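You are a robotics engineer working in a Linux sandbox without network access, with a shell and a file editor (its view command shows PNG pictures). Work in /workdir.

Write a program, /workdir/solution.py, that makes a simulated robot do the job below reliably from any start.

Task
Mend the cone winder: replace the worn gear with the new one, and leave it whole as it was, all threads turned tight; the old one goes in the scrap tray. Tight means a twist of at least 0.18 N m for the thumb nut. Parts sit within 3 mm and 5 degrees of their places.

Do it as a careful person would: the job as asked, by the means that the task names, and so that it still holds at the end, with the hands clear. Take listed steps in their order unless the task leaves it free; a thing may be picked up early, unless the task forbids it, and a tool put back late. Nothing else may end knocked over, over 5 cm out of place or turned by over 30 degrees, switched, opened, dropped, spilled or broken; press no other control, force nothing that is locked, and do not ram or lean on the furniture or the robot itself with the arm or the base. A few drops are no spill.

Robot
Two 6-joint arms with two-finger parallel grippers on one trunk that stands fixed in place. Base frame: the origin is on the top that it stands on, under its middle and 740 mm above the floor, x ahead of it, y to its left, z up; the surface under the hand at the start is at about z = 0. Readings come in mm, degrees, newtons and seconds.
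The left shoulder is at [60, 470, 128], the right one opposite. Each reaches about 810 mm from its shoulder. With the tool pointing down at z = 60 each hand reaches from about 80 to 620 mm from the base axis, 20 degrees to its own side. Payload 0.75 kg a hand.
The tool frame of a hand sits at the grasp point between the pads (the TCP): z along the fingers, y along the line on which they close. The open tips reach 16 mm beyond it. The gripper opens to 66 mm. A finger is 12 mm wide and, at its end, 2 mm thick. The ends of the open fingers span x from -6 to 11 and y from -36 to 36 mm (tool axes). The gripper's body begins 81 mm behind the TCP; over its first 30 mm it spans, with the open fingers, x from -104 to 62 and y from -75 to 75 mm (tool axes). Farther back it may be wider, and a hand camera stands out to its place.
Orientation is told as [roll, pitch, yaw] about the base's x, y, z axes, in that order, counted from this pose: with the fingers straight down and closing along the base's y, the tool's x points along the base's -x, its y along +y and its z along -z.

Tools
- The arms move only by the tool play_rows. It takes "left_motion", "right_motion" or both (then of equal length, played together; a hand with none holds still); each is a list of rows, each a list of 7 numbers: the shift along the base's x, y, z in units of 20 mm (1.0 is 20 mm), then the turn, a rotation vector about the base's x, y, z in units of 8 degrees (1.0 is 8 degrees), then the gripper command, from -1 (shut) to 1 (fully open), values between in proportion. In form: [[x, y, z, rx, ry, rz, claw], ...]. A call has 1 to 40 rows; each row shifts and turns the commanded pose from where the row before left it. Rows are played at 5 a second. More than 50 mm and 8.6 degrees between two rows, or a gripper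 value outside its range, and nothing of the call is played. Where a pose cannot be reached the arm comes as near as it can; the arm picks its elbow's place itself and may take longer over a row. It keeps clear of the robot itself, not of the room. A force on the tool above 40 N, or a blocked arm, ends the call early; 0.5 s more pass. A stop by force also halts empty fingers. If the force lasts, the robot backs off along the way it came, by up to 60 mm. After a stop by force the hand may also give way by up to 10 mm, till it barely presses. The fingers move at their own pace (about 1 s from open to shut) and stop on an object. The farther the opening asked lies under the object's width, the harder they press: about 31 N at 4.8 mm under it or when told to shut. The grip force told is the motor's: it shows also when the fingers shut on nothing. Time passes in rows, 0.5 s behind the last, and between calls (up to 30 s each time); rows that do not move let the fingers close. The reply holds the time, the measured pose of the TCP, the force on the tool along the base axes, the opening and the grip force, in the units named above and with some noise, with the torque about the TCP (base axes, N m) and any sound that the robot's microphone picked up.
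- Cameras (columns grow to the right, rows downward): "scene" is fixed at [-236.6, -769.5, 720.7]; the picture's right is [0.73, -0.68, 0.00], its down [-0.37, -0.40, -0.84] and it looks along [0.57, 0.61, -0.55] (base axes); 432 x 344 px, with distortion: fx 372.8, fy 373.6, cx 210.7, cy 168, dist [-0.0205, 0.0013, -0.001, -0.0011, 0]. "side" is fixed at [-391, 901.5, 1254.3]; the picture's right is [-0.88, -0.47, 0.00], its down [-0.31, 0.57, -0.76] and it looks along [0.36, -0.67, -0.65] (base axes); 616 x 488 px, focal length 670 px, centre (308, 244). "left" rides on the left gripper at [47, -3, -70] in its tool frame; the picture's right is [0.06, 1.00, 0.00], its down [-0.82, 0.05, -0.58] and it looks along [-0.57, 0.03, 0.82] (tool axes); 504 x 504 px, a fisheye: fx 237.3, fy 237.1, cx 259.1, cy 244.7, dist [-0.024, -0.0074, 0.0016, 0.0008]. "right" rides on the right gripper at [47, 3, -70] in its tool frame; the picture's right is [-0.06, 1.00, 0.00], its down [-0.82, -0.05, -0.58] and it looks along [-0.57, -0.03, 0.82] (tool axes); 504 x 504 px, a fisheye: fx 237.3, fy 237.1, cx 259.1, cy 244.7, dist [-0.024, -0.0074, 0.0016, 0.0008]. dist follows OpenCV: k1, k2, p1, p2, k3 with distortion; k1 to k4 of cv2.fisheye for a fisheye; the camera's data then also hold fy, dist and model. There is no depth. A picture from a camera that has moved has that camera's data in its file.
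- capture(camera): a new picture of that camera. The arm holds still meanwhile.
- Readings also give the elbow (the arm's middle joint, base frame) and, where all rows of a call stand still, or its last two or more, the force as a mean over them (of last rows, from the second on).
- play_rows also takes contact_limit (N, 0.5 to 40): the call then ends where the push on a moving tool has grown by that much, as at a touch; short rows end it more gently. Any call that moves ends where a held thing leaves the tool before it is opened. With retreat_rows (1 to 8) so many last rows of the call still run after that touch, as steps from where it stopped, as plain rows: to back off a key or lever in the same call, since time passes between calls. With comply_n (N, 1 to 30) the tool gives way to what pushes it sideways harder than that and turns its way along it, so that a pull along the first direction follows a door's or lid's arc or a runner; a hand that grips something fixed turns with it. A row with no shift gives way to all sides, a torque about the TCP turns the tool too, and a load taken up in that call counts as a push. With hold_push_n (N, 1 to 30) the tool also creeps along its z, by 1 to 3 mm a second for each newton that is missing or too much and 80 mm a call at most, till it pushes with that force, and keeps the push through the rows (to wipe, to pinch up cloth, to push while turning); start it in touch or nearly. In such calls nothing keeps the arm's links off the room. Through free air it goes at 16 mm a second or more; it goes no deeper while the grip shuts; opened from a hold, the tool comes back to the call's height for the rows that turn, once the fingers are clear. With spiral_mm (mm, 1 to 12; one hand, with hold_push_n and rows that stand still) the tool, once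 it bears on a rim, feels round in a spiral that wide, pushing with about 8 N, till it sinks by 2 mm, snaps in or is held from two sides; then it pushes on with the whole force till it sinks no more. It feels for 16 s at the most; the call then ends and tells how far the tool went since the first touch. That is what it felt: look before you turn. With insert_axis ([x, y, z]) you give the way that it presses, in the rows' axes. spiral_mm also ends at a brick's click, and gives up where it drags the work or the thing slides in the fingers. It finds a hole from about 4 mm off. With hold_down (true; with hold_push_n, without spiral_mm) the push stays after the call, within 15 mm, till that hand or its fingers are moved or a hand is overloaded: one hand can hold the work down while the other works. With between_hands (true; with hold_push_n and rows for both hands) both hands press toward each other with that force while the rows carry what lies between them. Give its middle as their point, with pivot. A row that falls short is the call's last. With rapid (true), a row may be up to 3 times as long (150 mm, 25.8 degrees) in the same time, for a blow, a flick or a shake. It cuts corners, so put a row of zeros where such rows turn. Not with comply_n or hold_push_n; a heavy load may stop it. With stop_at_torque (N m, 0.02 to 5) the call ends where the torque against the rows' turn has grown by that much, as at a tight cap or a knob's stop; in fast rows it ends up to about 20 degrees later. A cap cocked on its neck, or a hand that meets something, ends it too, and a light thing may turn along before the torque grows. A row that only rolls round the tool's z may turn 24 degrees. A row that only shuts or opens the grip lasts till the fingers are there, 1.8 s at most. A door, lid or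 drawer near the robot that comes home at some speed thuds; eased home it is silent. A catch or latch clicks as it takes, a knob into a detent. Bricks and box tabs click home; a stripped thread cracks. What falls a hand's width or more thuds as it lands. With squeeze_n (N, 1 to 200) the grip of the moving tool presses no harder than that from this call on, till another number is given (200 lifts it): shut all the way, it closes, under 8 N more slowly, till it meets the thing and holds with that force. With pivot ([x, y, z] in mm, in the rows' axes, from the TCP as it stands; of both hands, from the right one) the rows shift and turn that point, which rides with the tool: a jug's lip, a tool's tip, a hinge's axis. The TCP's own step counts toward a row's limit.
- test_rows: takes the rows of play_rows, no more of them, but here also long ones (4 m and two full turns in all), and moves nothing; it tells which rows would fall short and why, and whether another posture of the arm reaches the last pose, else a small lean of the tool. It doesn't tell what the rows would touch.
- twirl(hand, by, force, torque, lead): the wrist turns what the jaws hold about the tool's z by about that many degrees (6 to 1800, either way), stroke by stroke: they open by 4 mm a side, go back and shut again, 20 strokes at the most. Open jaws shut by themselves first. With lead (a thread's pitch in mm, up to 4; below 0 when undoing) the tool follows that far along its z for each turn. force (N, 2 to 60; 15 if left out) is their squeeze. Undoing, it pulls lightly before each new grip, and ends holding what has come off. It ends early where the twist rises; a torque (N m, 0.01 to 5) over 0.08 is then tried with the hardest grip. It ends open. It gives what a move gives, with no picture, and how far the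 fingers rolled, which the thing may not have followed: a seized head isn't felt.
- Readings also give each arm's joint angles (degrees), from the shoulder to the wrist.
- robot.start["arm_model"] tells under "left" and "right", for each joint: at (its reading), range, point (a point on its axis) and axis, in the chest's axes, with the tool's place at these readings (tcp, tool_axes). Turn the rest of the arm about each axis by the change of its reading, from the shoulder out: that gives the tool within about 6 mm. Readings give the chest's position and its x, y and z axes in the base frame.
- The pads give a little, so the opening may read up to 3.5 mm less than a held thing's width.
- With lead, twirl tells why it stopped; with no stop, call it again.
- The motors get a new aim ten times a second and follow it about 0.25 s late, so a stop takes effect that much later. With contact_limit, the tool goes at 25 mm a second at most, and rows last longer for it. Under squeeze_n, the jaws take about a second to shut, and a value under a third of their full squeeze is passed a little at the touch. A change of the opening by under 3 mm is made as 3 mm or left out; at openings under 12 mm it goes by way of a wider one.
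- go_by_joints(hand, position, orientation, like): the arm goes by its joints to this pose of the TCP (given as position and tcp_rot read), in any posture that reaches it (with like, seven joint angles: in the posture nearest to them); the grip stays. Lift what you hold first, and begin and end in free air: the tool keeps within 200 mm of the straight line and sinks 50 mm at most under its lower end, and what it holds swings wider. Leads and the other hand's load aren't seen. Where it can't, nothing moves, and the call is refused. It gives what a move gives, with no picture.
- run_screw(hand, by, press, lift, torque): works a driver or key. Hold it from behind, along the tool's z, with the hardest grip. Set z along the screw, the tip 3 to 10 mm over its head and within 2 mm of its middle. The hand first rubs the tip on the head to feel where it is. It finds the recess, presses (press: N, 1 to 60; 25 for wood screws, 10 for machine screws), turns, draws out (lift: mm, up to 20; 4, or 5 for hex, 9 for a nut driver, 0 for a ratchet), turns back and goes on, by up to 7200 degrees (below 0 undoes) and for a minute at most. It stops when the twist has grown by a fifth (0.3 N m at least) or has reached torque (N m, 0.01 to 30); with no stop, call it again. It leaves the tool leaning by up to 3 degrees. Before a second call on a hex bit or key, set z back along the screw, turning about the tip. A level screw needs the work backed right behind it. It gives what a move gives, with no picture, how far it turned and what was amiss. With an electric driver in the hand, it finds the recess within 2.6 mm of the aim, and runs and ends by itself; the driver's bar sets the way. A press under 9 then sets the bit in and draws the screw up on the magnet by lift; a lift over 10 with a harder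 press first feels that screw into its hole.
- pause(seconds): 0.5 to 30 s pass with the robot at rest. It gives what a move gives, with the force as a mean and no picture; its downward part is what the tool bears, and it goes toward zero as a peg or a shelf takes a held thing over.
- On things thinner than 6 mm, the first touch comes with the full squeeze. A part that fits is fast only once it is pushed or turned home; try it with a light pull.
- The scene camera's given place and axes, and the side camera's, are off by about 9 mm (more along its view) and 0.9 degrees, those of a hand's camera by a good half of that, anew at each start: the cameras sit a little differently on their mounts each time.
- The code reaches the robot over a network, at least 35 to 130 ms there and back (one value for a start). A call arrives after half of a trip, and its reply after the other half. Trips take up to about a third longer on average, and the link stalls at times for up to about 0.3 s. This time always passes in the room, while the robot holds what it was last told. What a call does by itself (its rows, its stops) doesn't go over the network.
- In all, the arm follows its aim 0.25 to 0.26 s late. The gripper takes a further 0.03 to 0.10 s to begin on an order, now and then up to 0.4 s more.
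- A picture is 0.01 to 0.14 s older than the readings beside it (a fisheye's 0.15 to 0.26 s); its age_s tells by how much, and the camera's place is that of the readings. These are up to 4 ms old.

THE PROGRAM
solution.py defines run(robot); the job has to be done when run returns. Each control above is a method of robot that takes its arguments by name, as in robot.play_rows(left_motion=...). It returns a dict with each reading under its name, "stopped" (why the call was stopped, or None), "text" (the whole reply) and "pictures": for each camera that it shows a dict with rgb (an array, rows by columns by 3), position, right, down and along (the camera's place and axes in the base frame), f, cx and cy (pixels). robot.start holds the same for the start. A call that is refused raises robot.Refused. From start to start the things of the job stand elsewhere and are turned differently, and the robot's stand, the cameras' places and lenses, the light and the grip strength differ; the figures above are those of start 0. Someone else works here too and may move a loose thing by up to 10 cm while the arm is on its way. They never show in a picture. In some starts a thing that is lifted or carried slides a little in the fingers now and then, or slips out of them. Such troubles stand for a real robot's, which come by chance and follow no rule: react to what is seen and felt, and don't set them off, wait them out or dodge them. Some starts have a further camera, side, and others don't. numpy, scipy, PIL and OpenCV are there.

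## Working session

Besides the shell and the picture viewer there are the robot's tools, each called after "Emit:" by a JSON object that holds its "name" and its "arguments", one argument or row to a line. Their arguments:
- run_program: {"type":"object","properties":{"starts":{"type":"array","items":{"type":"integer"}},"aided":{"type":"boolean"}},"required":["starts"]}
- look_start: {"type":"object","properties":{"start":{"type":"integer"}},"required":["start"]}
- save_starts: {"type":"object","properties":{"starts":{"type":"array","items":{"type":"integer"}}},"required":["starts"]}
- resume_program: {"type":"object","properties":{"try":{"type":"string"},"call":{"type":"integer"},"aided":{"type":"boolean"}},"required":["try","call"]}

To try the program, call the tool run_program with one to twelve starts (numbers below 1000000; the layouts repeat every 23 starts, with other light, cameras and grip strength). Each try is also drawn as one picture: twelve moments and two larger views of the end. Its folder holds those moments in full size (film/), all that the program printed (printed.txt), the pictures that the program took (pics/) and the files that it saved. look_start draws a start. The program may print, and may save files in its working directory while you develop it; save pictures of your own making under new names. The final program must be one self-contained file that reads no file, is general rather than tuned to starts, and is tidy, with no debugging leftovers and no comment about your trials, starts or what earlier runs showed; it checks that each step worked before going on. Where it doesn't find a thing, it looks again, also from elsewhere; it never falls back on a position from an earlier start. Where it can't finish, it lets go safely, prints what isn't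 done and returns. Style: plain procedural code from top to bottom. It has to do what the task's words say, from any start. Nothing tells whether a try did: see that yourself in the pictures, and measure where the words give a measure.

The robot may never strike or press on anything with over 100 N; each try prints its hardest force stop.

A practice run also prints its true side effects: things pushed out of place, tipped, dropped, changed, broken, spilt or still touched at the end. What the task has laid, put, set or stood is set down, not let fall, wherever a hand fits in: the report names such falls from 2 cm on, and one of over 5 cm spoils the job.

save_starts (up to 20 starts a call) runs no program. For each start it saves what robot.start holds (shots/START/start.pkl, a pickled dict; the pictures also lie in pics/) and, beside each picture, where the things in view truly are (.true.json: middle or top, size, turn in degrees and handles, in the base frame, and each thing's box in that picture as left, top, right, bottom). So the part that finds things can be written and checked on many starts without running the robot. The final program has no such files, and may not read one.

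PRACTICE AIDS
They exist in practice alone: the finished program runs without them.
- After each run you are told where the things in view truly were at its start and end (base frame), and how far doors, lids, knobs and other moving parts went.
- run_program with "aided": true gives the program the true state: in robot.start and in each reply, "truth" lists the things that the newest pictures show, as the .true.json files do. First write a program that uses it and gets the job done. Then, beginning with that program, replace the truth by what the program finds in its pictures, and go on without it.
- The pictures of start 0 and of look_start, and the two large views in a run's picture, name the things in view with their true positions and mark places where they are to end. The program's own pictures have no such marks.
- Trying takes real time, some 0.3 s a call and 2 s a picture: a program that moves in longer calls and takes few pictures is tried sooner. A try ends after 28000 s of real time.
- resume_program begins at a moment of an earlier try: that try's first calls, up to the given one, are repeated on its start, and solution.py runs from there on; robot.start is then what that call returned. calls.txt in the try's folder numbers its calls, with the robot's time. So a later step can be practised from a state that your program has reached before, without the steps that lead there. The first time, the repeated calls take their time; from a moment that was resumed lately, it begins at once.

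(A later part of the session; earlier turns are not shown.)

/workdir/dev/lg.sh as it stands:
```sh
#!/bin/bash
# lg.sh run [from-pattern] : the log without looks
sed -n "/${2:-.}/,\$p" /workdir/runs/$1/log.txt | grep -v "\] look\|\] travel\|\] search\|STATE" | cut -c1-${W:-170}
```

Emit:
{"name": "run_program", "arguments": {
  "starts": [0,1,2,3,9,13]
}}

```text
start 0: the program ran to its end; ended at 926 s after 483 calls; force stops 0; side effects: none; picture: runs/039_start0/film.png
truly, at the start (base frame, mm): drive gear middle [255.0, 82.0, 58.0], turned -90.0 degrees; spindle gear middle [255.0, -40.0, 58.0], turned -90.0 degrees; new gear middle [208.0, -172.0, 23.0], turned -121.0 degrees; bridge plate middle [255.0, 30.0, 62.0], turned -90.0 degrees; thumb nut middle [255.0, 10.0, 75.0], turned -90.0 degrees; winding head middle [255.0, -40.0, 104.0], turned -90.0 degrees; winder crank middle [255.0, 99.0, 96.0], turned -90.0 degrees; worn gear middle [255.0, 10.0, 44.0], turned -84.0 degrees; scrap tray top [270.0, -340.0, 15.0], turned -90.0 degrees; cone winder base middle [255.0, 30.0, 44.0], turned -90.0 degrees; cone winder project board middle [320.0, -70.0, 6.0], turned -90.0 degrees; scrap tray middle [270.0, -340.0, 22.0], turned -90.0 degrees; cone winder leaflet middle [574.0, -405.0, 133.0], turned -90.0 degrees; paper tape roll middle [650.0, 220.0, 8.0], turned -90.0 degrees; blue t-shirt middle [422.0, 421.0, 34.0], its own corners (two of the hem, then the upper outer ends) [[422.0, 352.0, 2.0], [422.0, 409.0, 1.0], [516.0, 450.0, 1.0], [340.0, 362.0, 5.0]], the middle of its top edge [427.0, 512.0, 2.0], 21% lying open; ribbon reel middle [640.0, 315.0, 11.0], turned -20.0 degrees
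truly, at the end (base frame, mm): drive gear middle [255.0, 83.0, 58.0], turned -91.0 degrees; spindle gear middle [255.0, -39.0, 58.0], turned -91.0 degrees; new gear middle [255.0, 11.0, 44.0], turned -120.0 degrees; bridge plate middle [256.0, 31.0, 62.0], turned -90.0 degrees; thumb nut middle [255.0, 11.0, 75.0], turned 161.0 degrees; winding head middle [255.0, -39.0, 103.0], turned -96.0 degrees; winder crank middle [255.0, 100.0, 96.0], turned -89.0 degrees; worn gear middle [269.0, -339.0, 27.0], turned -80.0 degrees; scrap tray top [270.0, -340.0, 15.0], turned -90.0 degrees; scrap tray middle [270.0, -340.0, 22.0], turned -90.0 degrees; cone winder project board middle [320.0, -70.0, 6.0], turned -90.0 degrees; cone winder base middle [255.0, 31.0, 44.0], turned -90.0 degrees; blue t-shirt middle [422.0, 421.0, 34.0], its own corners (two of the hem, then the upper outer ends) [[422.0, 352.0, 2.0], [422.0, 409.0, 1.0], [516.0, 450.0, 1.0], [340.0, 362.0, 5.0]], the middle of its top edge [427.0, 512.0, 2.0], 21% lying open; cone winder leaflet middle [574.0, -405.0, 133.0], turned -90.0 degrees; ribbon reel middle [640.0, 315.0, 11.0], turned -20.0 degrees; paper tape roll middle [650.0, 220.0, 8.0], turned -90.0 degrees
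[926] The cone winder is mended, and the worn gear is in the scrap tray.

start 1: the program ran to its end; ended at 1061 s after 529 calls; force stops 0; side effects: none; picture: runs/039_start1/film.png
truly, at the start (base frame, mm): drive gear middle [255.0, 82.0, 58.0], turned -90.0 degrees; spindle gear middle [255.0, -40.0, 58.0], turned -90.0 degrees; new gear middle [161.0, -240.0, 19.0], turned -94.0 degrees; bridge plate middle [255.0, 30.0, 62.0], turned -90.0 degrees; thumb nut middle [255.0, 10.0, 75.0], turned -90.0 degrees; winding head middle [255.0, -40.0, 104.0], turned -90.0 degrees; winder crank middle [255.0, 99.0, 96.0], turned -90.0 degrees; worn gear middle [255.0, 10.0, 44.0], turned -84.0 degrees; scrap tray top [270.0, -340.0, 15.0], turned -90.0 degrees; cone winder base middle [255.0, 30.0, 44.0], turned -90.0 degrees; scrap tray middle [270.0, -340.0, 22.0], turned -90.0 degrees; cone winder project board middle [320.0, -70.0, 6.0], turned -90.0 degrees; cone winder leaflet middle [580.0, -402.0, 133.0], turned -91.0 degrees; blue t-shirt middle [422.0, 421.0, 34.0], its own corners (two of the hem, then the upper outer ends) [[422.0, 352.0, 2.0], [422.0, 409.0, 1.0], [516.0, 450.0, 1.0], [340.0, 362.0, 5.0]], the middle of its top edge [427.0, 512.0, 2.0], 21% lying open; paper tape roll middle [650.0, 220.0, 8.0], turned -90.0 degrees; ribbon reel middle [640.0, 315.0, 11.0], turned -20.0 degrees
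truly, at the end (base frame, mm): drive gear middle [253.0, 78.0, 58.0], turned -95.0 degrees; spindle gear middle [247.0, -43.0, 58.0], turned -93.0 degrees; new gear middle [250.0, 7.0, 44.0], turned -171.0 degrees; bridge plate middle [251.0, 26.0, 62.0], turned -93.0 degrees; thumb nut middle [250.0, 6.0, 75.0], turned 160.0 degrees; winding head middle [355.0, -152.0, 46.0], turned -92.0 degrees; winder crank middle [250.0, 220.0, 33.0], turned 0.0 degrees; worn gear middle [270.0, -339.0, 27.0], turned -86.0 degrees; scrap tray top [270.0, -340.0, 15.0], turned -90.0 degrees; scrap tray middle [270.0, -340.0, 22.0], turned -90.0 degrees; cone winder project board middle [320.0, -70.0, 6.0], turned -90.0 degrees; cone winder base middle [251.0, 26.0, 44.0], turned -93.0 degrees; blue t-shirt middle [422.0, 421.0, 34.0], its own corners (two of the hem, then the upper outer ends) [[422.0, 352.0, 2.0], [422.0, 409.0, 1.0], [516.0, 450.0, 1.0], [340.0, 362.0, 5.0]], the middle of its top edge [427.0, 512.0, 2.0], 21% lying open; cone winder leaflet middle [580.0, -402.0, 133.0], turned -91.0 degrees; ribbon reel middle [640.0, 315.0, 11.0], turned -20.0 degrees; yarn cake middle [630.0, 430.0, 30.0], turned -70.0 degrees
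[733] Mishap: the nut did not turn (stopped in row 40 (right hand): the held thing left the tool; the commanded pose is now the measured one)
[773] Mishap: the nut did not turn (stopped in row 6 (right hand): the held thing left the tool; the commanded pose is now the measured one)
[819] Mishap: the nut did not turn (stopped in row 7 (right hand): the held thing left the tool; the commanded pose is now the measured one)
[863] Mishap: the fingers shut to 23 mm on the nut
[908] Mishap: the right arm was stopped on its way (stopped in row 4 (right hand): the held thing left the tool; the commanded pose is now the measured one)
[960] Mishap: the nut did not turn (stopped in row 19 (right hand): the held thing left the tool; the commanded pose is now the measured one)
[998] Mishap: the nut did not turn (stopped in row 8 (right hand): the held thing left the tool; the commanded pose is now the measured one)
[1040] Mishap: the nut did not turn (stopped in row 7 (right hand): the held thing left the tool; the commanded pose is now the measured one)
[1061] Stopped, as it went wrong too often. Not done: put the nut back and turn it tight; put the head back; put the crank back; check the tray and take the

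start 2: the program ran to its end; ended at 1004 s after 555 calls; force stops 0; side effects: none; picture: runs/039_start2/film.png
truly, at the start (base frame, mm): drive gear middle [255.0, 82.0, 58.0], turned -90.0 degrees; spindle gear middle [255.0, -40.0, 58.0], turned -90.0 degrees; new gear middle [234.0, -227.0, 23.0], turned 104.0 degrees; bridge plate middle [255.0, 30.0, 62.0], turned -90.0 degrees; thumb nut middle [255.0, 10.0, 75.0], turned -90.0 degrees; winding head middle [255.0, -40.0, 104.0], turned -90.0 degrees; winder crank middle [255.0, 99.0, 96.0], turned -90.0 degrees; worn gear middle [255.0, 10.0, 44.0], turned -84.0 degrees; scrap tray top [270.0, -340.0, 15.0], turned -90.0 degrees; scrap tray middle [270.0, -340.0, 22.0], turned -90.0 degrees; cone winder base middle [255.0, 30.0, 44.0], turned -90.0 degrees; cone winder project board middle [320.0, -70.0, 6.0], turned -90.0 degrees; cone winder leaflet middle [584.0, -412.0, 133.0], turned -90.0 degrees; blue t-shirt middle [422.0, 421.0, 34.0], its own corners (two of the hem, then the upper outer ends) [[422.0, 352.0, 2.0], [422.0, 409.0, 1.0], [516.0, 450.0, 1.0], [340.0, 362.0, 5.0]], the middle of its top edge [427.0, 512.0, 2.0], 21% lying open
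truly, at the end (base frame, mm): drive gear middle [255.0, 82.0, 58.0], turned -90.0 degrees; spindle gear middle [255.0, -40.0, 58.0], turned -90.0 degrees; new gear middle [255.0, 10.0, 44.0], turned 104.0 degrees; bridge plate middle [255.0, 30.0, 62.0], turned -90.0 degrees; thumb nut middle [255.0, 10.0, 75.0], turned 56.0 degrees; winding head middle [255.0, -40.0, 103.0], turned -95.0 degrees; winder crank middle [255.0, 99.0, 96.0], turned -90.0 degrees; worn gear middle [270.0, -341.0, 27.0], turned -84.0 degrees; scrap tray top [270.0, -340.0, 15.0], turned -90.0 degrees; scrap tray middle [270.0, -340.0, 22.0], turned -90.0 degrees; cone winder project board middle [320.0, -70.0, 6.0], turned -90.0 degrees; cone winder base middle [255.0, 30.0, 44.0], turned -90.0 degrees; blue t-shirt middle [422.0, 421.0, 34.0], its own corners (two of the hem, then the upper outer ends) [[422.0, 352.0, 2.0], [422.0, 409.0, 1.0], [516.0, 450.0, 1.0], [340.0, 362.0, 5.0]], the middle of its top edge [427.0, 512.0, 2.0], 21% lying open; cone winder leaflet middle [584.0, -412.0, 133.0], turned -90.0 degrees; ribbon reel middle [640.0, 315.0, 11.0], turned -20.0 degrees; paper tape roll middle [650.0, 220.0, 8.0], turned -90.0 degrees
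[548] Mishap: the bridge does not go down
[649] Mishap: the nut has turned in the fingers
[673] Mishap: the nut has turned in the fingers
[1004] The cone winder is mended, and the worn gear is in the scrap tray.

start 3: the program ran to its end; ended at 246 s after 102 calls; force stops 0; side effects: none; picture: runs/039_start3/film.png
truly, at the start (base frame, mm): drive gear middle [255.0, 82.0, 58.0], turned -90.0 degrees; spindle gear middle [255.0, -40.0, 58.0], turned -90.0 degrees; new gear middle [148.0, -176.0, 17.0], turned 3.0 degrees; bridge plate middle [255.0, 30.0, 62.0], turned -90.0 degrees; thumb nut middle [255.0, 10.0, 75.0], turned -90.0 degrees; winding head middle [255.0, -40.0, 104.0], turned -90.0 degrees; winder crank middle [255.0, 99.0, 96.0], turned -90.0 degrees; worn gear middle [255.0, 10.0, 44.0], turned -84.0 degrees; scrap tray top [270.0, -340.0, 15.0], turned -90.0 degrees; cone winder base middle [255.0, 30.0, 44.0], turned -90.0 degrees; cone winder project board middle [320.0, -70.0, 6.0], turned -90.0 degrees; scrap tray middle [270.0, -340.0, 22.0], turned -90.0 degrees; cone winder leaflet middle [585.0, -390.0, 133.0], turned -90.0 degrees; paper tape roll middle [650.0, 220.0, 8.0], turned -90.0 degrees; blue t-shirt middle [422.0, 421.0, 34.0], its own corners (two of the hem, then the upper outer ends) [[422.0, 352.0, 2.0], [422.0, 409.0, 1.0], [516.0, 450.0, 1.0], [340.0, 362.0, 5.0]], the middle of its top edge [427.0, 512.0, 2.0], 21% lying open; ribbon reel middle [640.0, 315.0, 11.0], turned -20.0 degrees
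truly, at the end (base frame, mm): drive gear middle [255.0, 82.0, 58.0], turned -90.0 degrees; spindle gear middle [255.0, -40.0, 58.0], turned -90.0 degrees; new gear middle [148.0, -176.0, 17.0], turned 3.0 degrees; bridge plate middle [255.0, 30.0, 62.0], turned -90.0 degrees; thumb nut middle [255.0, 10.0, 75.0], turned -90.0 degrees; winding head middle [255.0, -40.0, 104.0], turned -90.0 degrees; winder crank middle [255.0, 99.0, 96.0], turned -90.0 degrees; worn gear middle [255.0, 10.0, 44.0], turned -84.0 degrees; scrap tray top [270.0, -340.0, 15.0], turned -90.0 degrees; scrap tray middle [270.0, -340.0, 22.0], turned -90.0 degrees; cone winder project board middle [320.0, -70.0, 6.0], turned -90.0 degrees; cone winder base middle [255.0, 30.0, 44.0], turned -90.0 degrees; blue t-shirt middle [420.0, 422.0, 33.0], its own corners (two of the hem, then the upper outer ends) [[422.0, 352.0, 2.0], [422.0, 409.0, 1.0], [515.0, 450.0, 1.0], [340.0, 362.0, 5.0]], the middle of its top edge [427.0, 513.0, 2.0], 21% lying open; cone winder leaflet middle [585.0, -390.0, 133.0], turned -90.0 degrees; ribbon reel middle [640.0, 315.0, 11.0], turned -20.0 degrees; paper tape roll middle [650.0, 220.0, 8.0], turned -90.0 degrees
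[246] Stopped, as the new gear was not found. Not done: find the new gear; find the scrap tray; take the head off; take the crank off; take the nut off; tak

start 9: the program ran to its end; ended at 253 s after 146 calls; force stops 0; side effects: none; picture: runs/039_start9/film.png
truly, at the start (base frame, mm): drive gear middle [205.0, 132.0, 58.0], turned -90.0 degrees; spindle gear middle [205.0, 10.0, 58.0], turned -90.0 degrees; new gear middle [138.0, -124.0, 23.0], turned 19.0 degrees; bridge plate middle [205.0, 80.0, 62.0], turned -90.0 degrees; thumb nut middle [205.0, 60.0, 75.0], turned -90.0 degrees; winding head middle [205.0, 10.0, 104.0], turned -90.0 degrees; winder crank middle [205.0, 149.0, 96.0], turned -90.0 degrees; worn gear middle [205.0, 60.0, 44.0], turned -84.0 degrees; scrap tray top [220.0, -290.0, 15.0], turned -90.0 degrees; cone winder project board middle [270.0, -20.0, 6.0], turned -90.0 degrees; cone winder base middle [205.0, 80.0, 44.0], turned -90.0 degrees; scrap tray middle [220.0, -290.0, 22.0], turned -90.0 degrees; cone winder leaflet middle [531.0, -393.0, 133.0], turned -89.0 degrees; blue t-shirt middle [372.0, 471.0, 34.0], its own corners (two of the hem, then the upper outer ends) [[372.0, 402.0, 2.0], [372.0, 459.0, 1.0], [466.0, 500.0, 1.0], [290.0, 412.0, 5.0]], the middle of its top edge [377.0, 562.0, 2.0], 21% lying open; paper tape roll middle [600.0, 270.0, 8.0], turned -90.0 degrees; ribbon reel middle [590.0, 365.0, 11.0], turned -20.0 degrees
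truly, at the end (base frame, mm): drive gear middle [205.0, 132.0, 58.0], turned -92.0 degrees; spindle gear middle [205.0, 10.0, 58.0], turned -90.0 degrees; new gear middle [138.0, -124.0, 23.0], turned 19.0 degrees; bridge plate middle [205.0, 80.0, 62.0], turned -90.0 degrees; thumb nut middle [205.0, 60.0, 75.0], turned -90.0 degrees; winding head middle [306.0, -105.0, 46.0], turned -90.0 degrees; winder crank middle [200.0, 266.0, 33.0], turned 3.0 degrees; worn gear middle [205.0, 60.0, 44.0], turned -84.0 degrees; scrap tray top [220.0, -290.0, 15.0], turned -90.0 degrees; scrap tray middle [220.0, -290.0, 22.0], turned -90.0 degrees; cone winder project board middle [270.0, -20.0, 6.0], turned -90.0 degrees; cone winder base middle [205.0, 80.0, 44.0], turned -90.0 degrees; blue t-shirt middle [372.0, 471.0, 34.0], its own corners (two of the hem, then the upper outer ends) [[372.0, 402.0, 2.0], [372.0, 459.0, 1.0], [466.0, 500.0, 1.0], [290.0, 412.0, 5.0]], the middle of its top edge [377.0, 562.0, 2.0], 21% lying open; cone winder leaflet middle [531.0, -393.0, 133.0], turned -89.0 degrees; ribbon reel middle [590.0, 365.0, 11.0], turned -20.0 degrees; paper tape roll middle [600.0, 270.0, 8.0], turned -90.0 degrees
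[214] Mishap: the way is out of the right arm's reach
[218] Mishap: the way is out of the right arm's reach
[223] Mishap: the way is out of the right arm's reach
[227] Mishap: the way is out of the right arm's reach
[232] Mishap: the way is out of the right arm's reach
[236] Mishap: the way is out of the right arm's reach
[241] Mishap: the way is out of the right arm's reach
[246] Mishap: the way is out of the right arm's reach
[253] Stopped, as it went wrong too often. Not done: take the nut off; take the bridge off; put the worn gear in the tray; put the new gear in; put the brid

start 13: the program ran to its end; ended at 287 s after 166 calls; force stops 0; side effects: none; picture: runs/039_start13/film.png
truly, at the start (base frame, mm): drive gear middle [205.0, 132.0, 58.0], turned -90.0 degrees; spindle gear middle [205.0, 10.0, 58.0], turned -90.0 degrees; new gear middle [168.0, -166.0, 23.0], turned -54.0 degrees; bridge plate middle [205.0, 80.0, 62.0], turned -90.0 degrees; thumb nut middle [205.0, 60.0, 75.0], turned -90.0 degrees; winding head middle [205.0, 10.0, 104.0], turned -90.0 degrees; winder crank middle [205.0, 149.0, 96.0], turned -90.0 degrees; worn gear middle [205.0, 60.0, 44.0], turned -84.0 degrees; scrap tray top [220.0, -290.0, 15.0], turned -90.0 degrees; cone winder base middle [205.0, 80.0, 44.0], turned -90.0 degrees; cone winder project board middle [270.0, -20.0, 6.0], turned -90.0 degrees; scrap tray middle [220.0, -290.0, 22.0], turned -90.0 degrees; cone winder leaflet middle [531.0, -382.0, 133.0], turned -90.0 degrees; blue t-shirt middle [372.0, 471.0, 34.0], its own corners (two of the hem, then the upper outer ends) [[372.0, 402.0, 2.0], [372.0, 459.0, 1.0], [466.0, 500.0, 1.0], [290.0, 412.0, 5.0]], the middle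 of its top edge [377.0, 562.0, 2.0], 21% lying open; paper tape roll middle [600.0, 270.0, 8.0], turned -90.0 degrees; ribbon reel middle [590.0, 365.0, 11.0], turned -20.0 degrees
truly, at the end (base frame, mm): drive gear middle [205.0, 131.0, 58.0], turned -90.0 degrees; spindle gear middle [204.0, 9.0, 58.0], turned -89.0 degrees; new gear middle [168.0, -166.0, 23.0], turned -54.0 degrees; bridge plate middle [205.0, 79.0, 62.0], turned -91.0 degrees; thumb nut middle [204.0, 59.0, 76.0], turned -166.0 degrees; winding head middle [305.0, -104.0, 46.0], turned -94.0 degrees; winder crank middle [199.0, 269.0, 33.0], turned -1.0 degrees; worn gear middle [204.0, 59.0, 44.0], turned -85.0 degrees; scrap tray top [220.0, -290.0, 15.0], turned -90.0 degrees; scrap tray middle [220.0, -290.0, 22.0], turned -90.0 degrees; cone winder project board middle [270.0, -20.0, 6.0], turned -90.0 degrees; cone winder base middle [205.0, 79.0, 44.0], turned -90.0 degrees; blue t-shirt middle [372.0, 471.0, 34.0], its own corners (two of the hem, then the upper outer ends) [[372.0, 402.0, 2.0], [372.0, 459.0, 1.0], [466.0, 500.0, 1.0], [290.0, 412.0, 5.0]], the middle of its top edge [377.0, 562.0, 2.0], 21% lying open; cone winder leaflet middle [531.0, -382.0, 133.0], turned -90.0 degrees; ribbon reel middle [590.0, 365.0, 11.0], turned -20.0 degrees; paper tape roll middle [600.0, 270.0, 8.0], turned -90.0 degrees
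[243] Mishap: the winder has moved
[256] Mishap: the way is out of the right arm's reach
[260] Mishap: the way is out of the right arm's reach
[264] Mishap: the way is out of the right arm's reach
[268] Mishap: the way is out of the right arm's reach
[272] Mishap: the way is out of the right arm's reach
[276] Mishap: the way is out of the right arm's reach
[280] Mishap: the way is out of the right arm's reach
[287] Stopped, as it went wrong too often. Not done: take the nut off; take the bridge off; put the worn gear in the tray; put the new gear in; put the brid
```

```bash
cd /workdir && dev/lg.sh 039_start1 "STEP 11" | head -64
```

```text
[546] STEP 11 put_nut_on right
[557] confirm nut 93 0.95 [ 98.75 -72.44  11.84] [-0.49  0.11 57.3 ] [-0.45  0.17 -0.14 -0.31  0.18 -0.  ]
[562] confirm nut 84 0.79 [ 98.42 -72.15  12.06] [ 0.76  0.37 57.29] [-0.33  0.29  0.22 -0.26  1.25  0.01]
[564] confirm nut 86 0.81 [ 98.46 -72.22  11.95] [ 0.94  0.95 57.28] [ 0.04 -0.08 -0.11 -0.59  0.18  0.02]
[568] trim 1 [0.12 0.55 0.37] [ 0.7  -0.    0.11  0.1 ]
[570] shut nut right [ 96.74 -75.79  32.3 ] [ -1.86   0.37 -99.99] F [-1.8, -2.4, 0.4] M [0.08, -0.1, 0.0] w 26.0 31.0 None []
[571] grip nut 56 0.54 [-0.47  0.05 -0.03 -0.01  0.03  0.  ] 1
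[590] grip nut 58 0.6 [-0.06  0.03 -0.17  0.    0.04  0.  ] 1
[594] trim 1 [0.15 0.53 1.04] [ 0.64  0.15 -8.81  0.13]
[594] grip nut 69 0.67 [ 0.07  0.06 -0.16 -0.    0.04 -0.  ] 1
[598] trim 2 [0.98 0.26 0.04] [ 0.12 -0.38 -4.06  0.33]
[598] over nut [-0.12  0.38 15.06  0.59  0.    0.  ]
[600] sunk nut [0.31 0.28 7.85 0.07 0.   0.  ] [-0.4 -0.7  0.7]
[610] twisted right [-0.52 -3.14 93.16] [ -0.06  -0.34 -98.22] F [-2.5, -4.4, 2.2] M [-0.04, -0.1, 0.03] w 26.0 30.7 None []
[613] pull right [-0.62 -3.14 93.26] [ -0.06  -0.34 -98.22] F [1.9, 4.2, -7.0] M [0.08, -0.1, 0.02] w 26.0 31.4 None []
[622] trim 2 [0.92 0.29 0.25] [ 0.25 -0.3   0.98 -0.59]
[625] shut nut right [-2.06 -2.56 91.88] [  -0.33    0.1  -127.91] F [1.8, 1.1, 0.0] M [-0.06, -0.02, -0.02] w 26.2 17.0 None []
[633] twisted right [-0.46 -3.46 91.19] [  0.08  -0.5  -97.12] F [-0.5, -2.3, 0.2] M [0.03, -0.18, 0.1] w 26.2 18.1 None []
[641] trim 1 [0.78 0.04 0.06] [ 0.11  0.11  0.81 -0.19]
[643] shut nut right [-2.59 -2.48 90.91] [  -0.06   -0.18 -128.21] F [1.6, 0.3, 0.2] M [0.05, 0.04, -0.02] w 26.2 17.8 None []
[652] twisted right [-0.49 -3.18 90.51] [  0.22  -0.68 -97.92] F [-0.5, -1.0, -0.6] M [0.09, -0.1, 0.05] w 26.2 18.0 None []
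[660] trim 1 [0.45 0.27 0.01] [-0.22  0.14  0.47 -0.47]
[663] shut nut right [-2.22 -2.44 90.09] [   0.32   -0.42 -127.93] F [0.9, -0.4, 0.0] M [0.08, -0.02, 0.03] w 26.0 18.1 None []
[671] twisted right [-0.72 -4.74 89.71] [  0.03  -1.   -97.43] F [-0.7, -2.8, 5.8] M [-0.12, 0.03, 0.02] w 25.8 16.6 None []
[683] trim 3 [1.16 0.23 0.01] [-0.29 -0.05 -1.3  -0.26]
[685] shut nut right [-1.9  -2.12 90.69] [   0.31    0.14 -128.22] F [0.9, 1.2, -0.5] M [0.01, -0.04, 0.01] w 25.5 17.9 None []
[694] twisted right [-0.5  -2.72 90.1 ] [  0.6   -0.62 -97.33] F [-0.1, -1.4, -0.8] M [-0.06, -0.1, 0.04] w 25.5 18.3 None []
[702] trim 1 [0.83 0.53 0.17] [ 0.57 -0.14 -0.85 -0.38]
[704] shut nut right [-1.66 -1.89 88.5 ] [   0.36    0.32 -128.22] F [2.4, 4.3, 0.0] M [-0.03, -0.06, 0.0] w 25.5 17.8 None []
[712] twisted right [-0.55 -2.6  87.91] [  0.69  -0.54 -97.52] F [0.1, 0.4, 0.6] M [-0.02, -0.12, 0.03] w 25.5 18.2 None []
[722] trim 2 [0.16 0.54 0.71] [ 0.29 -0.97 -0.19 -0.67]
[724] shut nut right [-1.2  -1.4  87.08] [   0.62    0.6  -127.92] F [2.8, 3.7, -0.7] M [-0.08, 0.01, 0.02] w 25.5 17.9 None []
[733] twisted right [  2.3  -11.6   86.74] [ -0.96  -1.63 -88.72] F [-0.5, 1.1, 0.9] M [-0.06, 0.06, 0.0] w 0.0 19.4 stopped in row 40 (right hand): the held thing left t
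[733] Mishap: the nut did not turn (stopped in row 40 (right hand): the held thing left the tool; the commanded pose is now the measured one)
[769] trim 4 [0.8  0.14 0.04] [-0.2  -0.08 -0.93 -0.07]
[771] shut nut right [-6.09  0.82 88.24] [  -0.26    0.42 -127.52] F [-3.8, -3.3, 2.7] M [0.01, 0.0, 0.02] w 23.0 17.8 None []
[773] twisted right [-20.05   7.2   88.83] [  -2.24    1.8  -170.31] F [-2.0, -3.2, 0.8] M [0.08, 0.0, -0.03] w 0.0 3.1 stopped in row 6 (right hand): the held thing left
[773] Mishap: the nut did not turn (stopped in row 6 (right hand): the held thing left the tool; the commanded pose is now the measured one)
[814] trim 3 [0.01 0.31 0.66] [ 0.04 -0.81 -0.02  0.25]
[816] shut nut right [-5.49  1.82 87.43] [  -0.19    0.87 -128.91] F [-2.1, 2.1, 2.8] M [0.03, 0.11, 0.01] w 23.9 16.9 None []
[819] twisted right [-20.85   9.5   87.11] [  -2.73    2.48 -178.81] F [-0.2, 1.6, 1.5] M [-0.09, 0.04, 0.01] w 0.0 24.2 stopped in row 7 (right hand): the held thing lef
[819] Mishap: the nut did not turn (stopped in row 7 (right hand): the held thing left the tool; the commanded pose is now the measured one)
[860] trim 3 [0.48 0.12 0.36] [-0.01  0.39 -0.53  0.33]
[862] shut nut right [-6.46  0.82 87.46] [  -0.29    0.25 -128.42] F [-3.1, 0.4, -0.8] M [0.1, 0.03, 0.05] w 22.8 17.6 None []
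[863] Mishap: the fingers shut to 23 mm on the nut
[891] confirm nut 65 0.66 [ 4.11 14.42 71.35] [-3.13 -6.53 56.84] [ 0.12  0.95 -1.69 -0.99 -0.37 -0.08]
[895] confirm nut 67 0.73 [ 4.01 15.36 70.96] [-3.5  -5.55 56.92] [-0.11  0.94 -0.4  -0.98 -0.36 -0.05]
[898] confirm nut 66 0.7 [ 3.73 14.83 69.7 ] [-2.85 -4.53 57.05] [-0.27 -0.53 -1.25 -1.03  0.66  0.  ]
[901] trim 1 [0.3  0.04 0.75] [-0.33 -0.74 -0.33  0.02]
[903] shut nut right [ 2.56 11.92 89.98] [   1.87   -1.86 -100.32] F [1.3, 2.0, 0.8] M [-0.06, 0.25, 0.06] w 26.0 31.4 None []
[905] grip nut 73 0.74 [-1.81  0.    5.58  0.03 -7.62  0.  ] 3
[908] Mishap: the right arm was stopped on its way (stopped in row 4 (right hand): the held thing left the tool; the commanded pose is now the measured one)
[953] trim 4 [1.21 0.39 0.41] [ 0.16 -0.7  -1.4   1.02]
[955] shut nut right [-5.44  5.43 86.16] [   0.92   -0.38 -128.82] F [1.4, 2.7, -0.8] M [-0.06, 0.1, 0.06] w 25.8 17.2 None []
[960] twisted right [ 0.85 18.44 90.15] [ 1.63 -4.6  75.88] F [-0.5, 0.6, -0.3] M [-0.03, 0.03, -0.01] w 0.0 24.3 stopped in row 19 (right hand): the held thing left the 
[960] Mishap: the nut did not turn (stopped in row 19 (right hand): the held thing left the tool; the commanded pose is now the measured one)
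[992] trim 1 [0.55 0.31 0.14] [ 0.22 -0.31 -0.57  0.12]
[995] shut nut right [ 0.15  3.23 86.75] [   0.57   -0.26 -128.72] F [4.8, -0.8, 0.0] M [-0.11, 0.06, -0.03] w 23.2 17.7 None []
[998] twisted right [14.69 -1.85 86.84] [ -1.93  -0.25 168.88] F [0.9, 1.8, 0.2] M [-0.14, 0.07, 0.02] w 0.0 24.1 stopped in row 8 (right hand): the held thing left the t
[998] Mishap: the nut did not turn (stopped in row 8 (right hand): the held thing left the tool; the commanded pose is now the measured one)
[1035] trim 1 [0.4  0.28 0.33] [-0.15  0.48  0.42  0.21]
[1037] shut nut right [ 0.15  3.13 85.57] [   0.74   -0.59 -128.42] F [3.1, 1.3, 1.2] M [-0.11, -0.01, -0.11] w 23.5 18.5 None []
[1040] twisted right [14.5  -2.75 85.87] [ -2.04   0.41 174.17] F [0.8, 2.0, 1.3] M [-0.08, 0.09, 0.01] w 0.0 24.4 stopped in row 7 (right hand): the held thing left the 
[1040] Mishap: the nut did not turn (stopped in row 7 (right hand): the held thing left the tool; the commanded pose is now the measured one)
```

```bash
cd /workdir && sed -n '/STEP 2/,$p' runs/039_start3/log.txt | grep -v "\] look" | cut -c1-180 | head -24; echo; sed -n '/STEP 6/,$p' runs/039_start9/log.txt | cut -c1-180 | head -12; echo; sed -n '/STEP 6/,$p' runs/039_start13/log.txt | cut -c1-180 | head -24
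```

```text
[62] STEP 2 find new gear
[62] travel left [ -1.  41. 176.] [ 20. 230. 195.] 45 at 195
[68] travel right [  19. -229.  196.] [ -17. -245.  130.] -85 at 196
[72] search new gear 0.93 [-107.04 -185.97   12.05] [0. 0. 1.] 166 0.76 [-108.78 -185.91   13.46] [ 0.16 -0.01  0.99]
[72] search new gear 0.85 [ -99.99 -188.96   14.65] [ 0.    0.31 -0.95] 51 0.22 [-102.17 -189.04   13.91] [ 0.01  0.32 -0.95]
[72] search new gear 0.85 [ -99.91 -187.21   12.05] [ 0.  0. -1.] 69 0.28 [-105.26 -186.66   10.92] [ 0.   -0.01 -1.  ]
[72] search new gear 0.84 [ -99.91 -185.5    14.65] [-0.    0.31 -0.95] 60 0.25 [-103.79 -184.8    14.15] [-0.03  0.31 -0.95]
[72] search new gear 0.83 [-101.75 -188.66   13.9 ] [-0.    0.2  -0.98] 57 0.23 [-104.99 -187.34   13.25] [ 0.01  0.22 -0.98]
[72] search new gear 0.82 [ -98.18 -185.83   14.72] [ 0.01  0.32 -0.95] 60 0.27 [-101.85 -184.48   14.3 ] [-0.03  0.34 -0.94]
[72] search new gear 0.81 [ -98.26 -189.25   14.72] [-0.01  0.32 -0.95] 48 0.22 [-100.64 -190.31   14.28] [ 0.    0.33 -0.95]
[72] search new gear 0.81 [-101.67 -185.19   13.9 ] [ 0.    0.2  -0.98] 62 0.24 [-105.22 -186.05   13.47] [ 0.02  0.2  -0.98]
[72] travel right [ -18. -246.  131.] [-106. -221.  130.] -85 at 131
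[75] search new gear 0.94 [-106.34 -186.08   15.32] [-0.1   0.    0.99] 116 0.38 [-108.99 -185.38   14.59] [-0.03  0.03  1.  ]
[75] search new gear 0.92 [-103.37 -185.94   15.87] [ 0.    0.59 -0.81] 97 0.41 [-102.81 -186.27   14.43] [-0.05  0.53 -0.85]
[75] search new gear 0.92 [-103.43 -184.34   15.87] [ 0.    0.59 -0.81] 120 0.51 [-104.06 -182.91   14.52] [ 0.03  0.49 -0.87]
[75] search new gear 0.92 [-103.31 -187.55   15.87] [ 0.    0.59 -0.81] 74 0.32 [-102.69 -189.36   15.74] [-0.01  0.58 -0.81]
[75] search new gear 0.9 [-104.81 -187.61   15.87] [ 0.    0.59 -0.81] 75 0.31 [-105.15 -191.41   15.35] [ 0.04  0.56 -0.83]
[75] search new gear 0.9 [-104.98 -182.76   14.65] [-0.    0.31 -0.95] 90 0.34 [-109.13 -182.33   13.38] [ 0.    0.31 -0.95]
[75] search new gear 0.9 [-103.49 -182.74   15.87] [ 0.    0.59 -0.81] 71 0.31 [-105.39 -179.51   15.69] [ 0.02  0.57 -0.82]
[75] search new gear 0.9 [-106.43 -184.43   14.72] [-0.01  0.32 -0.95] 75 0.29 [-110.74 -182.49   13.8 ] [-0.03  0.32 -0.95]
[75] travel right [-105. -220.  132.] [ -75. -203.  130.] -35 at 132
[80] search new gear 0.94 [-106.9  -186.32   15.32] [-0.1   0.    0.99] 118 0.39 [-109.02 -185.91   14.42] [-0.03  0.02  1.  ]
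[80] search new gear 0.92 [-102.57 -185.98   15.87] [ 0.    0.59 -0.81] 107 0.44 [-102.74 -186.87   14.59] [-0.07  0.53 -0.85]
[80] search new gear 0.91 [-103.82 -184.99   15.87] [ 0.    0.59 -0.81] 91 0.38 [-103.31 -183.25   15.43] [ 0.03  0.53 -0.85]

[199] STEP 6 take_nut_off right
[199] travel left [-16. 206.  60.] [ 20. 230. 195.] 45 at 195
[214] travel right [  22. -231.  195.] [ -0.  -3. 112.] -90 at 195
[214] Mishap: the way is out of the right arm's reach
[218] travel right [  24. -232.  195.] [ -0.  -3. 112.] -90 at 195
[218] Mishap: the way is out of the right arm's reach
[223] travel right [  25. -232.  194.] [ -0.  -3. 112.] -90 at 194
[223] Mishap: the way is out of the right arm's reach
[227] travel right [  26. -232.  194.] [ -0.  -3. 112.] -90 at 194
[227] Mishap: the way is out of the right arm's reach
[232] travel right [  27. -232.  195.] [ -0.  -3. 112.] -90 at 195
[232] Mishap: the way is out of the right arm's reach

[196] STEP 6 take_nut_off right
[196] travel left [-16. 211.  60.] [ 20. 230. 195.] 45 at 195
[210] travel right [  19. -230.  196.] [  0.  -3. 112.] -89 at 196
[214] look right bo123/0.90 ba147/0.85 br146/1.00 nu80/0.82 [-0.25 -0.18 -0.32  0.04 -0.09  0.01] [ -1.  -5. 110.] [-0.25  0.22  0.01] [ 0.04  0.19 -0.05]
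[226] trim 6 [0.16 0.37 0.77] [ 0.41 -1.04 -0.23 -3.59]
[228] shut nut right [ 0.29 -4.76 83.48] [  0.3    0.33 -84.95] F [-0.5, 0.5, -0.1] M [0.09, -0.21, 0.01] w 25.8 32.8 None []
[236] twisted right [-2.41 -5.38 84.25] [  -0.65    0.99 -115.45] F [-1.1, -5.5, -0.6] M [0.04, 0.03, -0.05] w 25.5 33.0 None []
[243] look right bo108/0.89 ba83/0.55 br138/0.99 [-0.47  0.64 -0.24 -0.01 -0.14  0.03] [-2. -7. 83.] [-0.69  0.14 -0.7 ] [-0.01  0.23 -0.02]
[243] look right bo105/0.88 ba79/0.52 br135/0.99 [-0.18  0.02 -0.12  0.01 -0.03  0.  ] [-2. -7. 83.] [-0.51 -0.52 -0.75] [-0.36 -0.4  -0.7 ]
[243] look right bo106/0.88 ba96/0.79 br10/0.11 [ 0.01  0.04  0.03  0.03  0.03 -0.01] [-2. -7. 83.] [-0.44 73.73 -0.05] [-0.36 -0.4  -0.7 ]
[243] Mishap: the winder has moved
[249] travel right [ -3.  -9. 111.] [  20. -230.  195.] -42 at 195
[256] travel right [  20. -232.  196.] [ -0.  70. 113.] -87 at 196
[256] Mishap: the way is out of the right arm's reach
[260] travel right [  20. -232.  196.] [ -0.  70. 113.] -87 at 196
[260] Mishap: the way is out of the right arm's reach
[264] travel right [  20. -232.  196.] [ -0.  70. 113.] -87 at 196
[264] Mishap: the way is out of the right arm's reach
[268] travel right [  20. -232.  196.] [ -0.  70. 113.] -87 at 196
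[268] Mishap: the way is out of the right arm's reach
[272] travel right [  20. -232.  196.] [ -0.  70. 113.] -87 at 196
[272] Mishap: the way is out of the right arm's reach
[276] travel right [  20. -232.  196.] [ -0.  70. 113.] -87 at 196
[276] Mishap: the way is out of the right arm's reach
```

```bash
cd /workdir; ls runs | tail -20; wc -l dev/*.py
```

```text
030_start0
030_start2
030_start9
031_start2
032_start2
033_start2
034_start2
035_start2
036_start0
037_start1
037_start2
037_start3
037_start4
038_start4
039_start0
039_start1
039_start13
039_start2
039_start3
039_start9
    30 dev/b5.py
    58 dev/b6.py
    93 dev/b7.py
    57 dev/ba.py
    20 dev/dk.py
    35 dev/dv.py
    20 dev/e1.py
    28 dev/e10.py
    24 dev/e11.py
    34 dev/e12.py
    12 dev/e13.py
    12 dev/e14.py
    27 dev/e15.py
    14 dev/e16.py
    29 dev/e17.py
    16 dev/e18.py
    24 dev/e19.py
    19 dev/e2.py
    22 dev/e3.py
    15 dev/e4.py
    19 dev/e5.py
    24 dev/e6.py
    16 dev/e7.py
    27 dev/e8.py
    36 dev/e9.py
    42 dev/fitfing.py
    57 dev/fitworld.py
    29 dev/geo.py
    56 dev/hooks.py
    30 dev/kin.py
    31 dev/lib0.py
    19 dev/mont.py
   295 dev/p1_vision.py
    98 dev/p2_shapes.py
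   309 dev/p3_arm.py
   387 dev/p4_look.py
   407 dev/p5_handle.py
   305 dev/p6_job.py
    22 dev/sag.py
    17 dev/stiff.py
    38 dev/x_common.py
  2853 total
```

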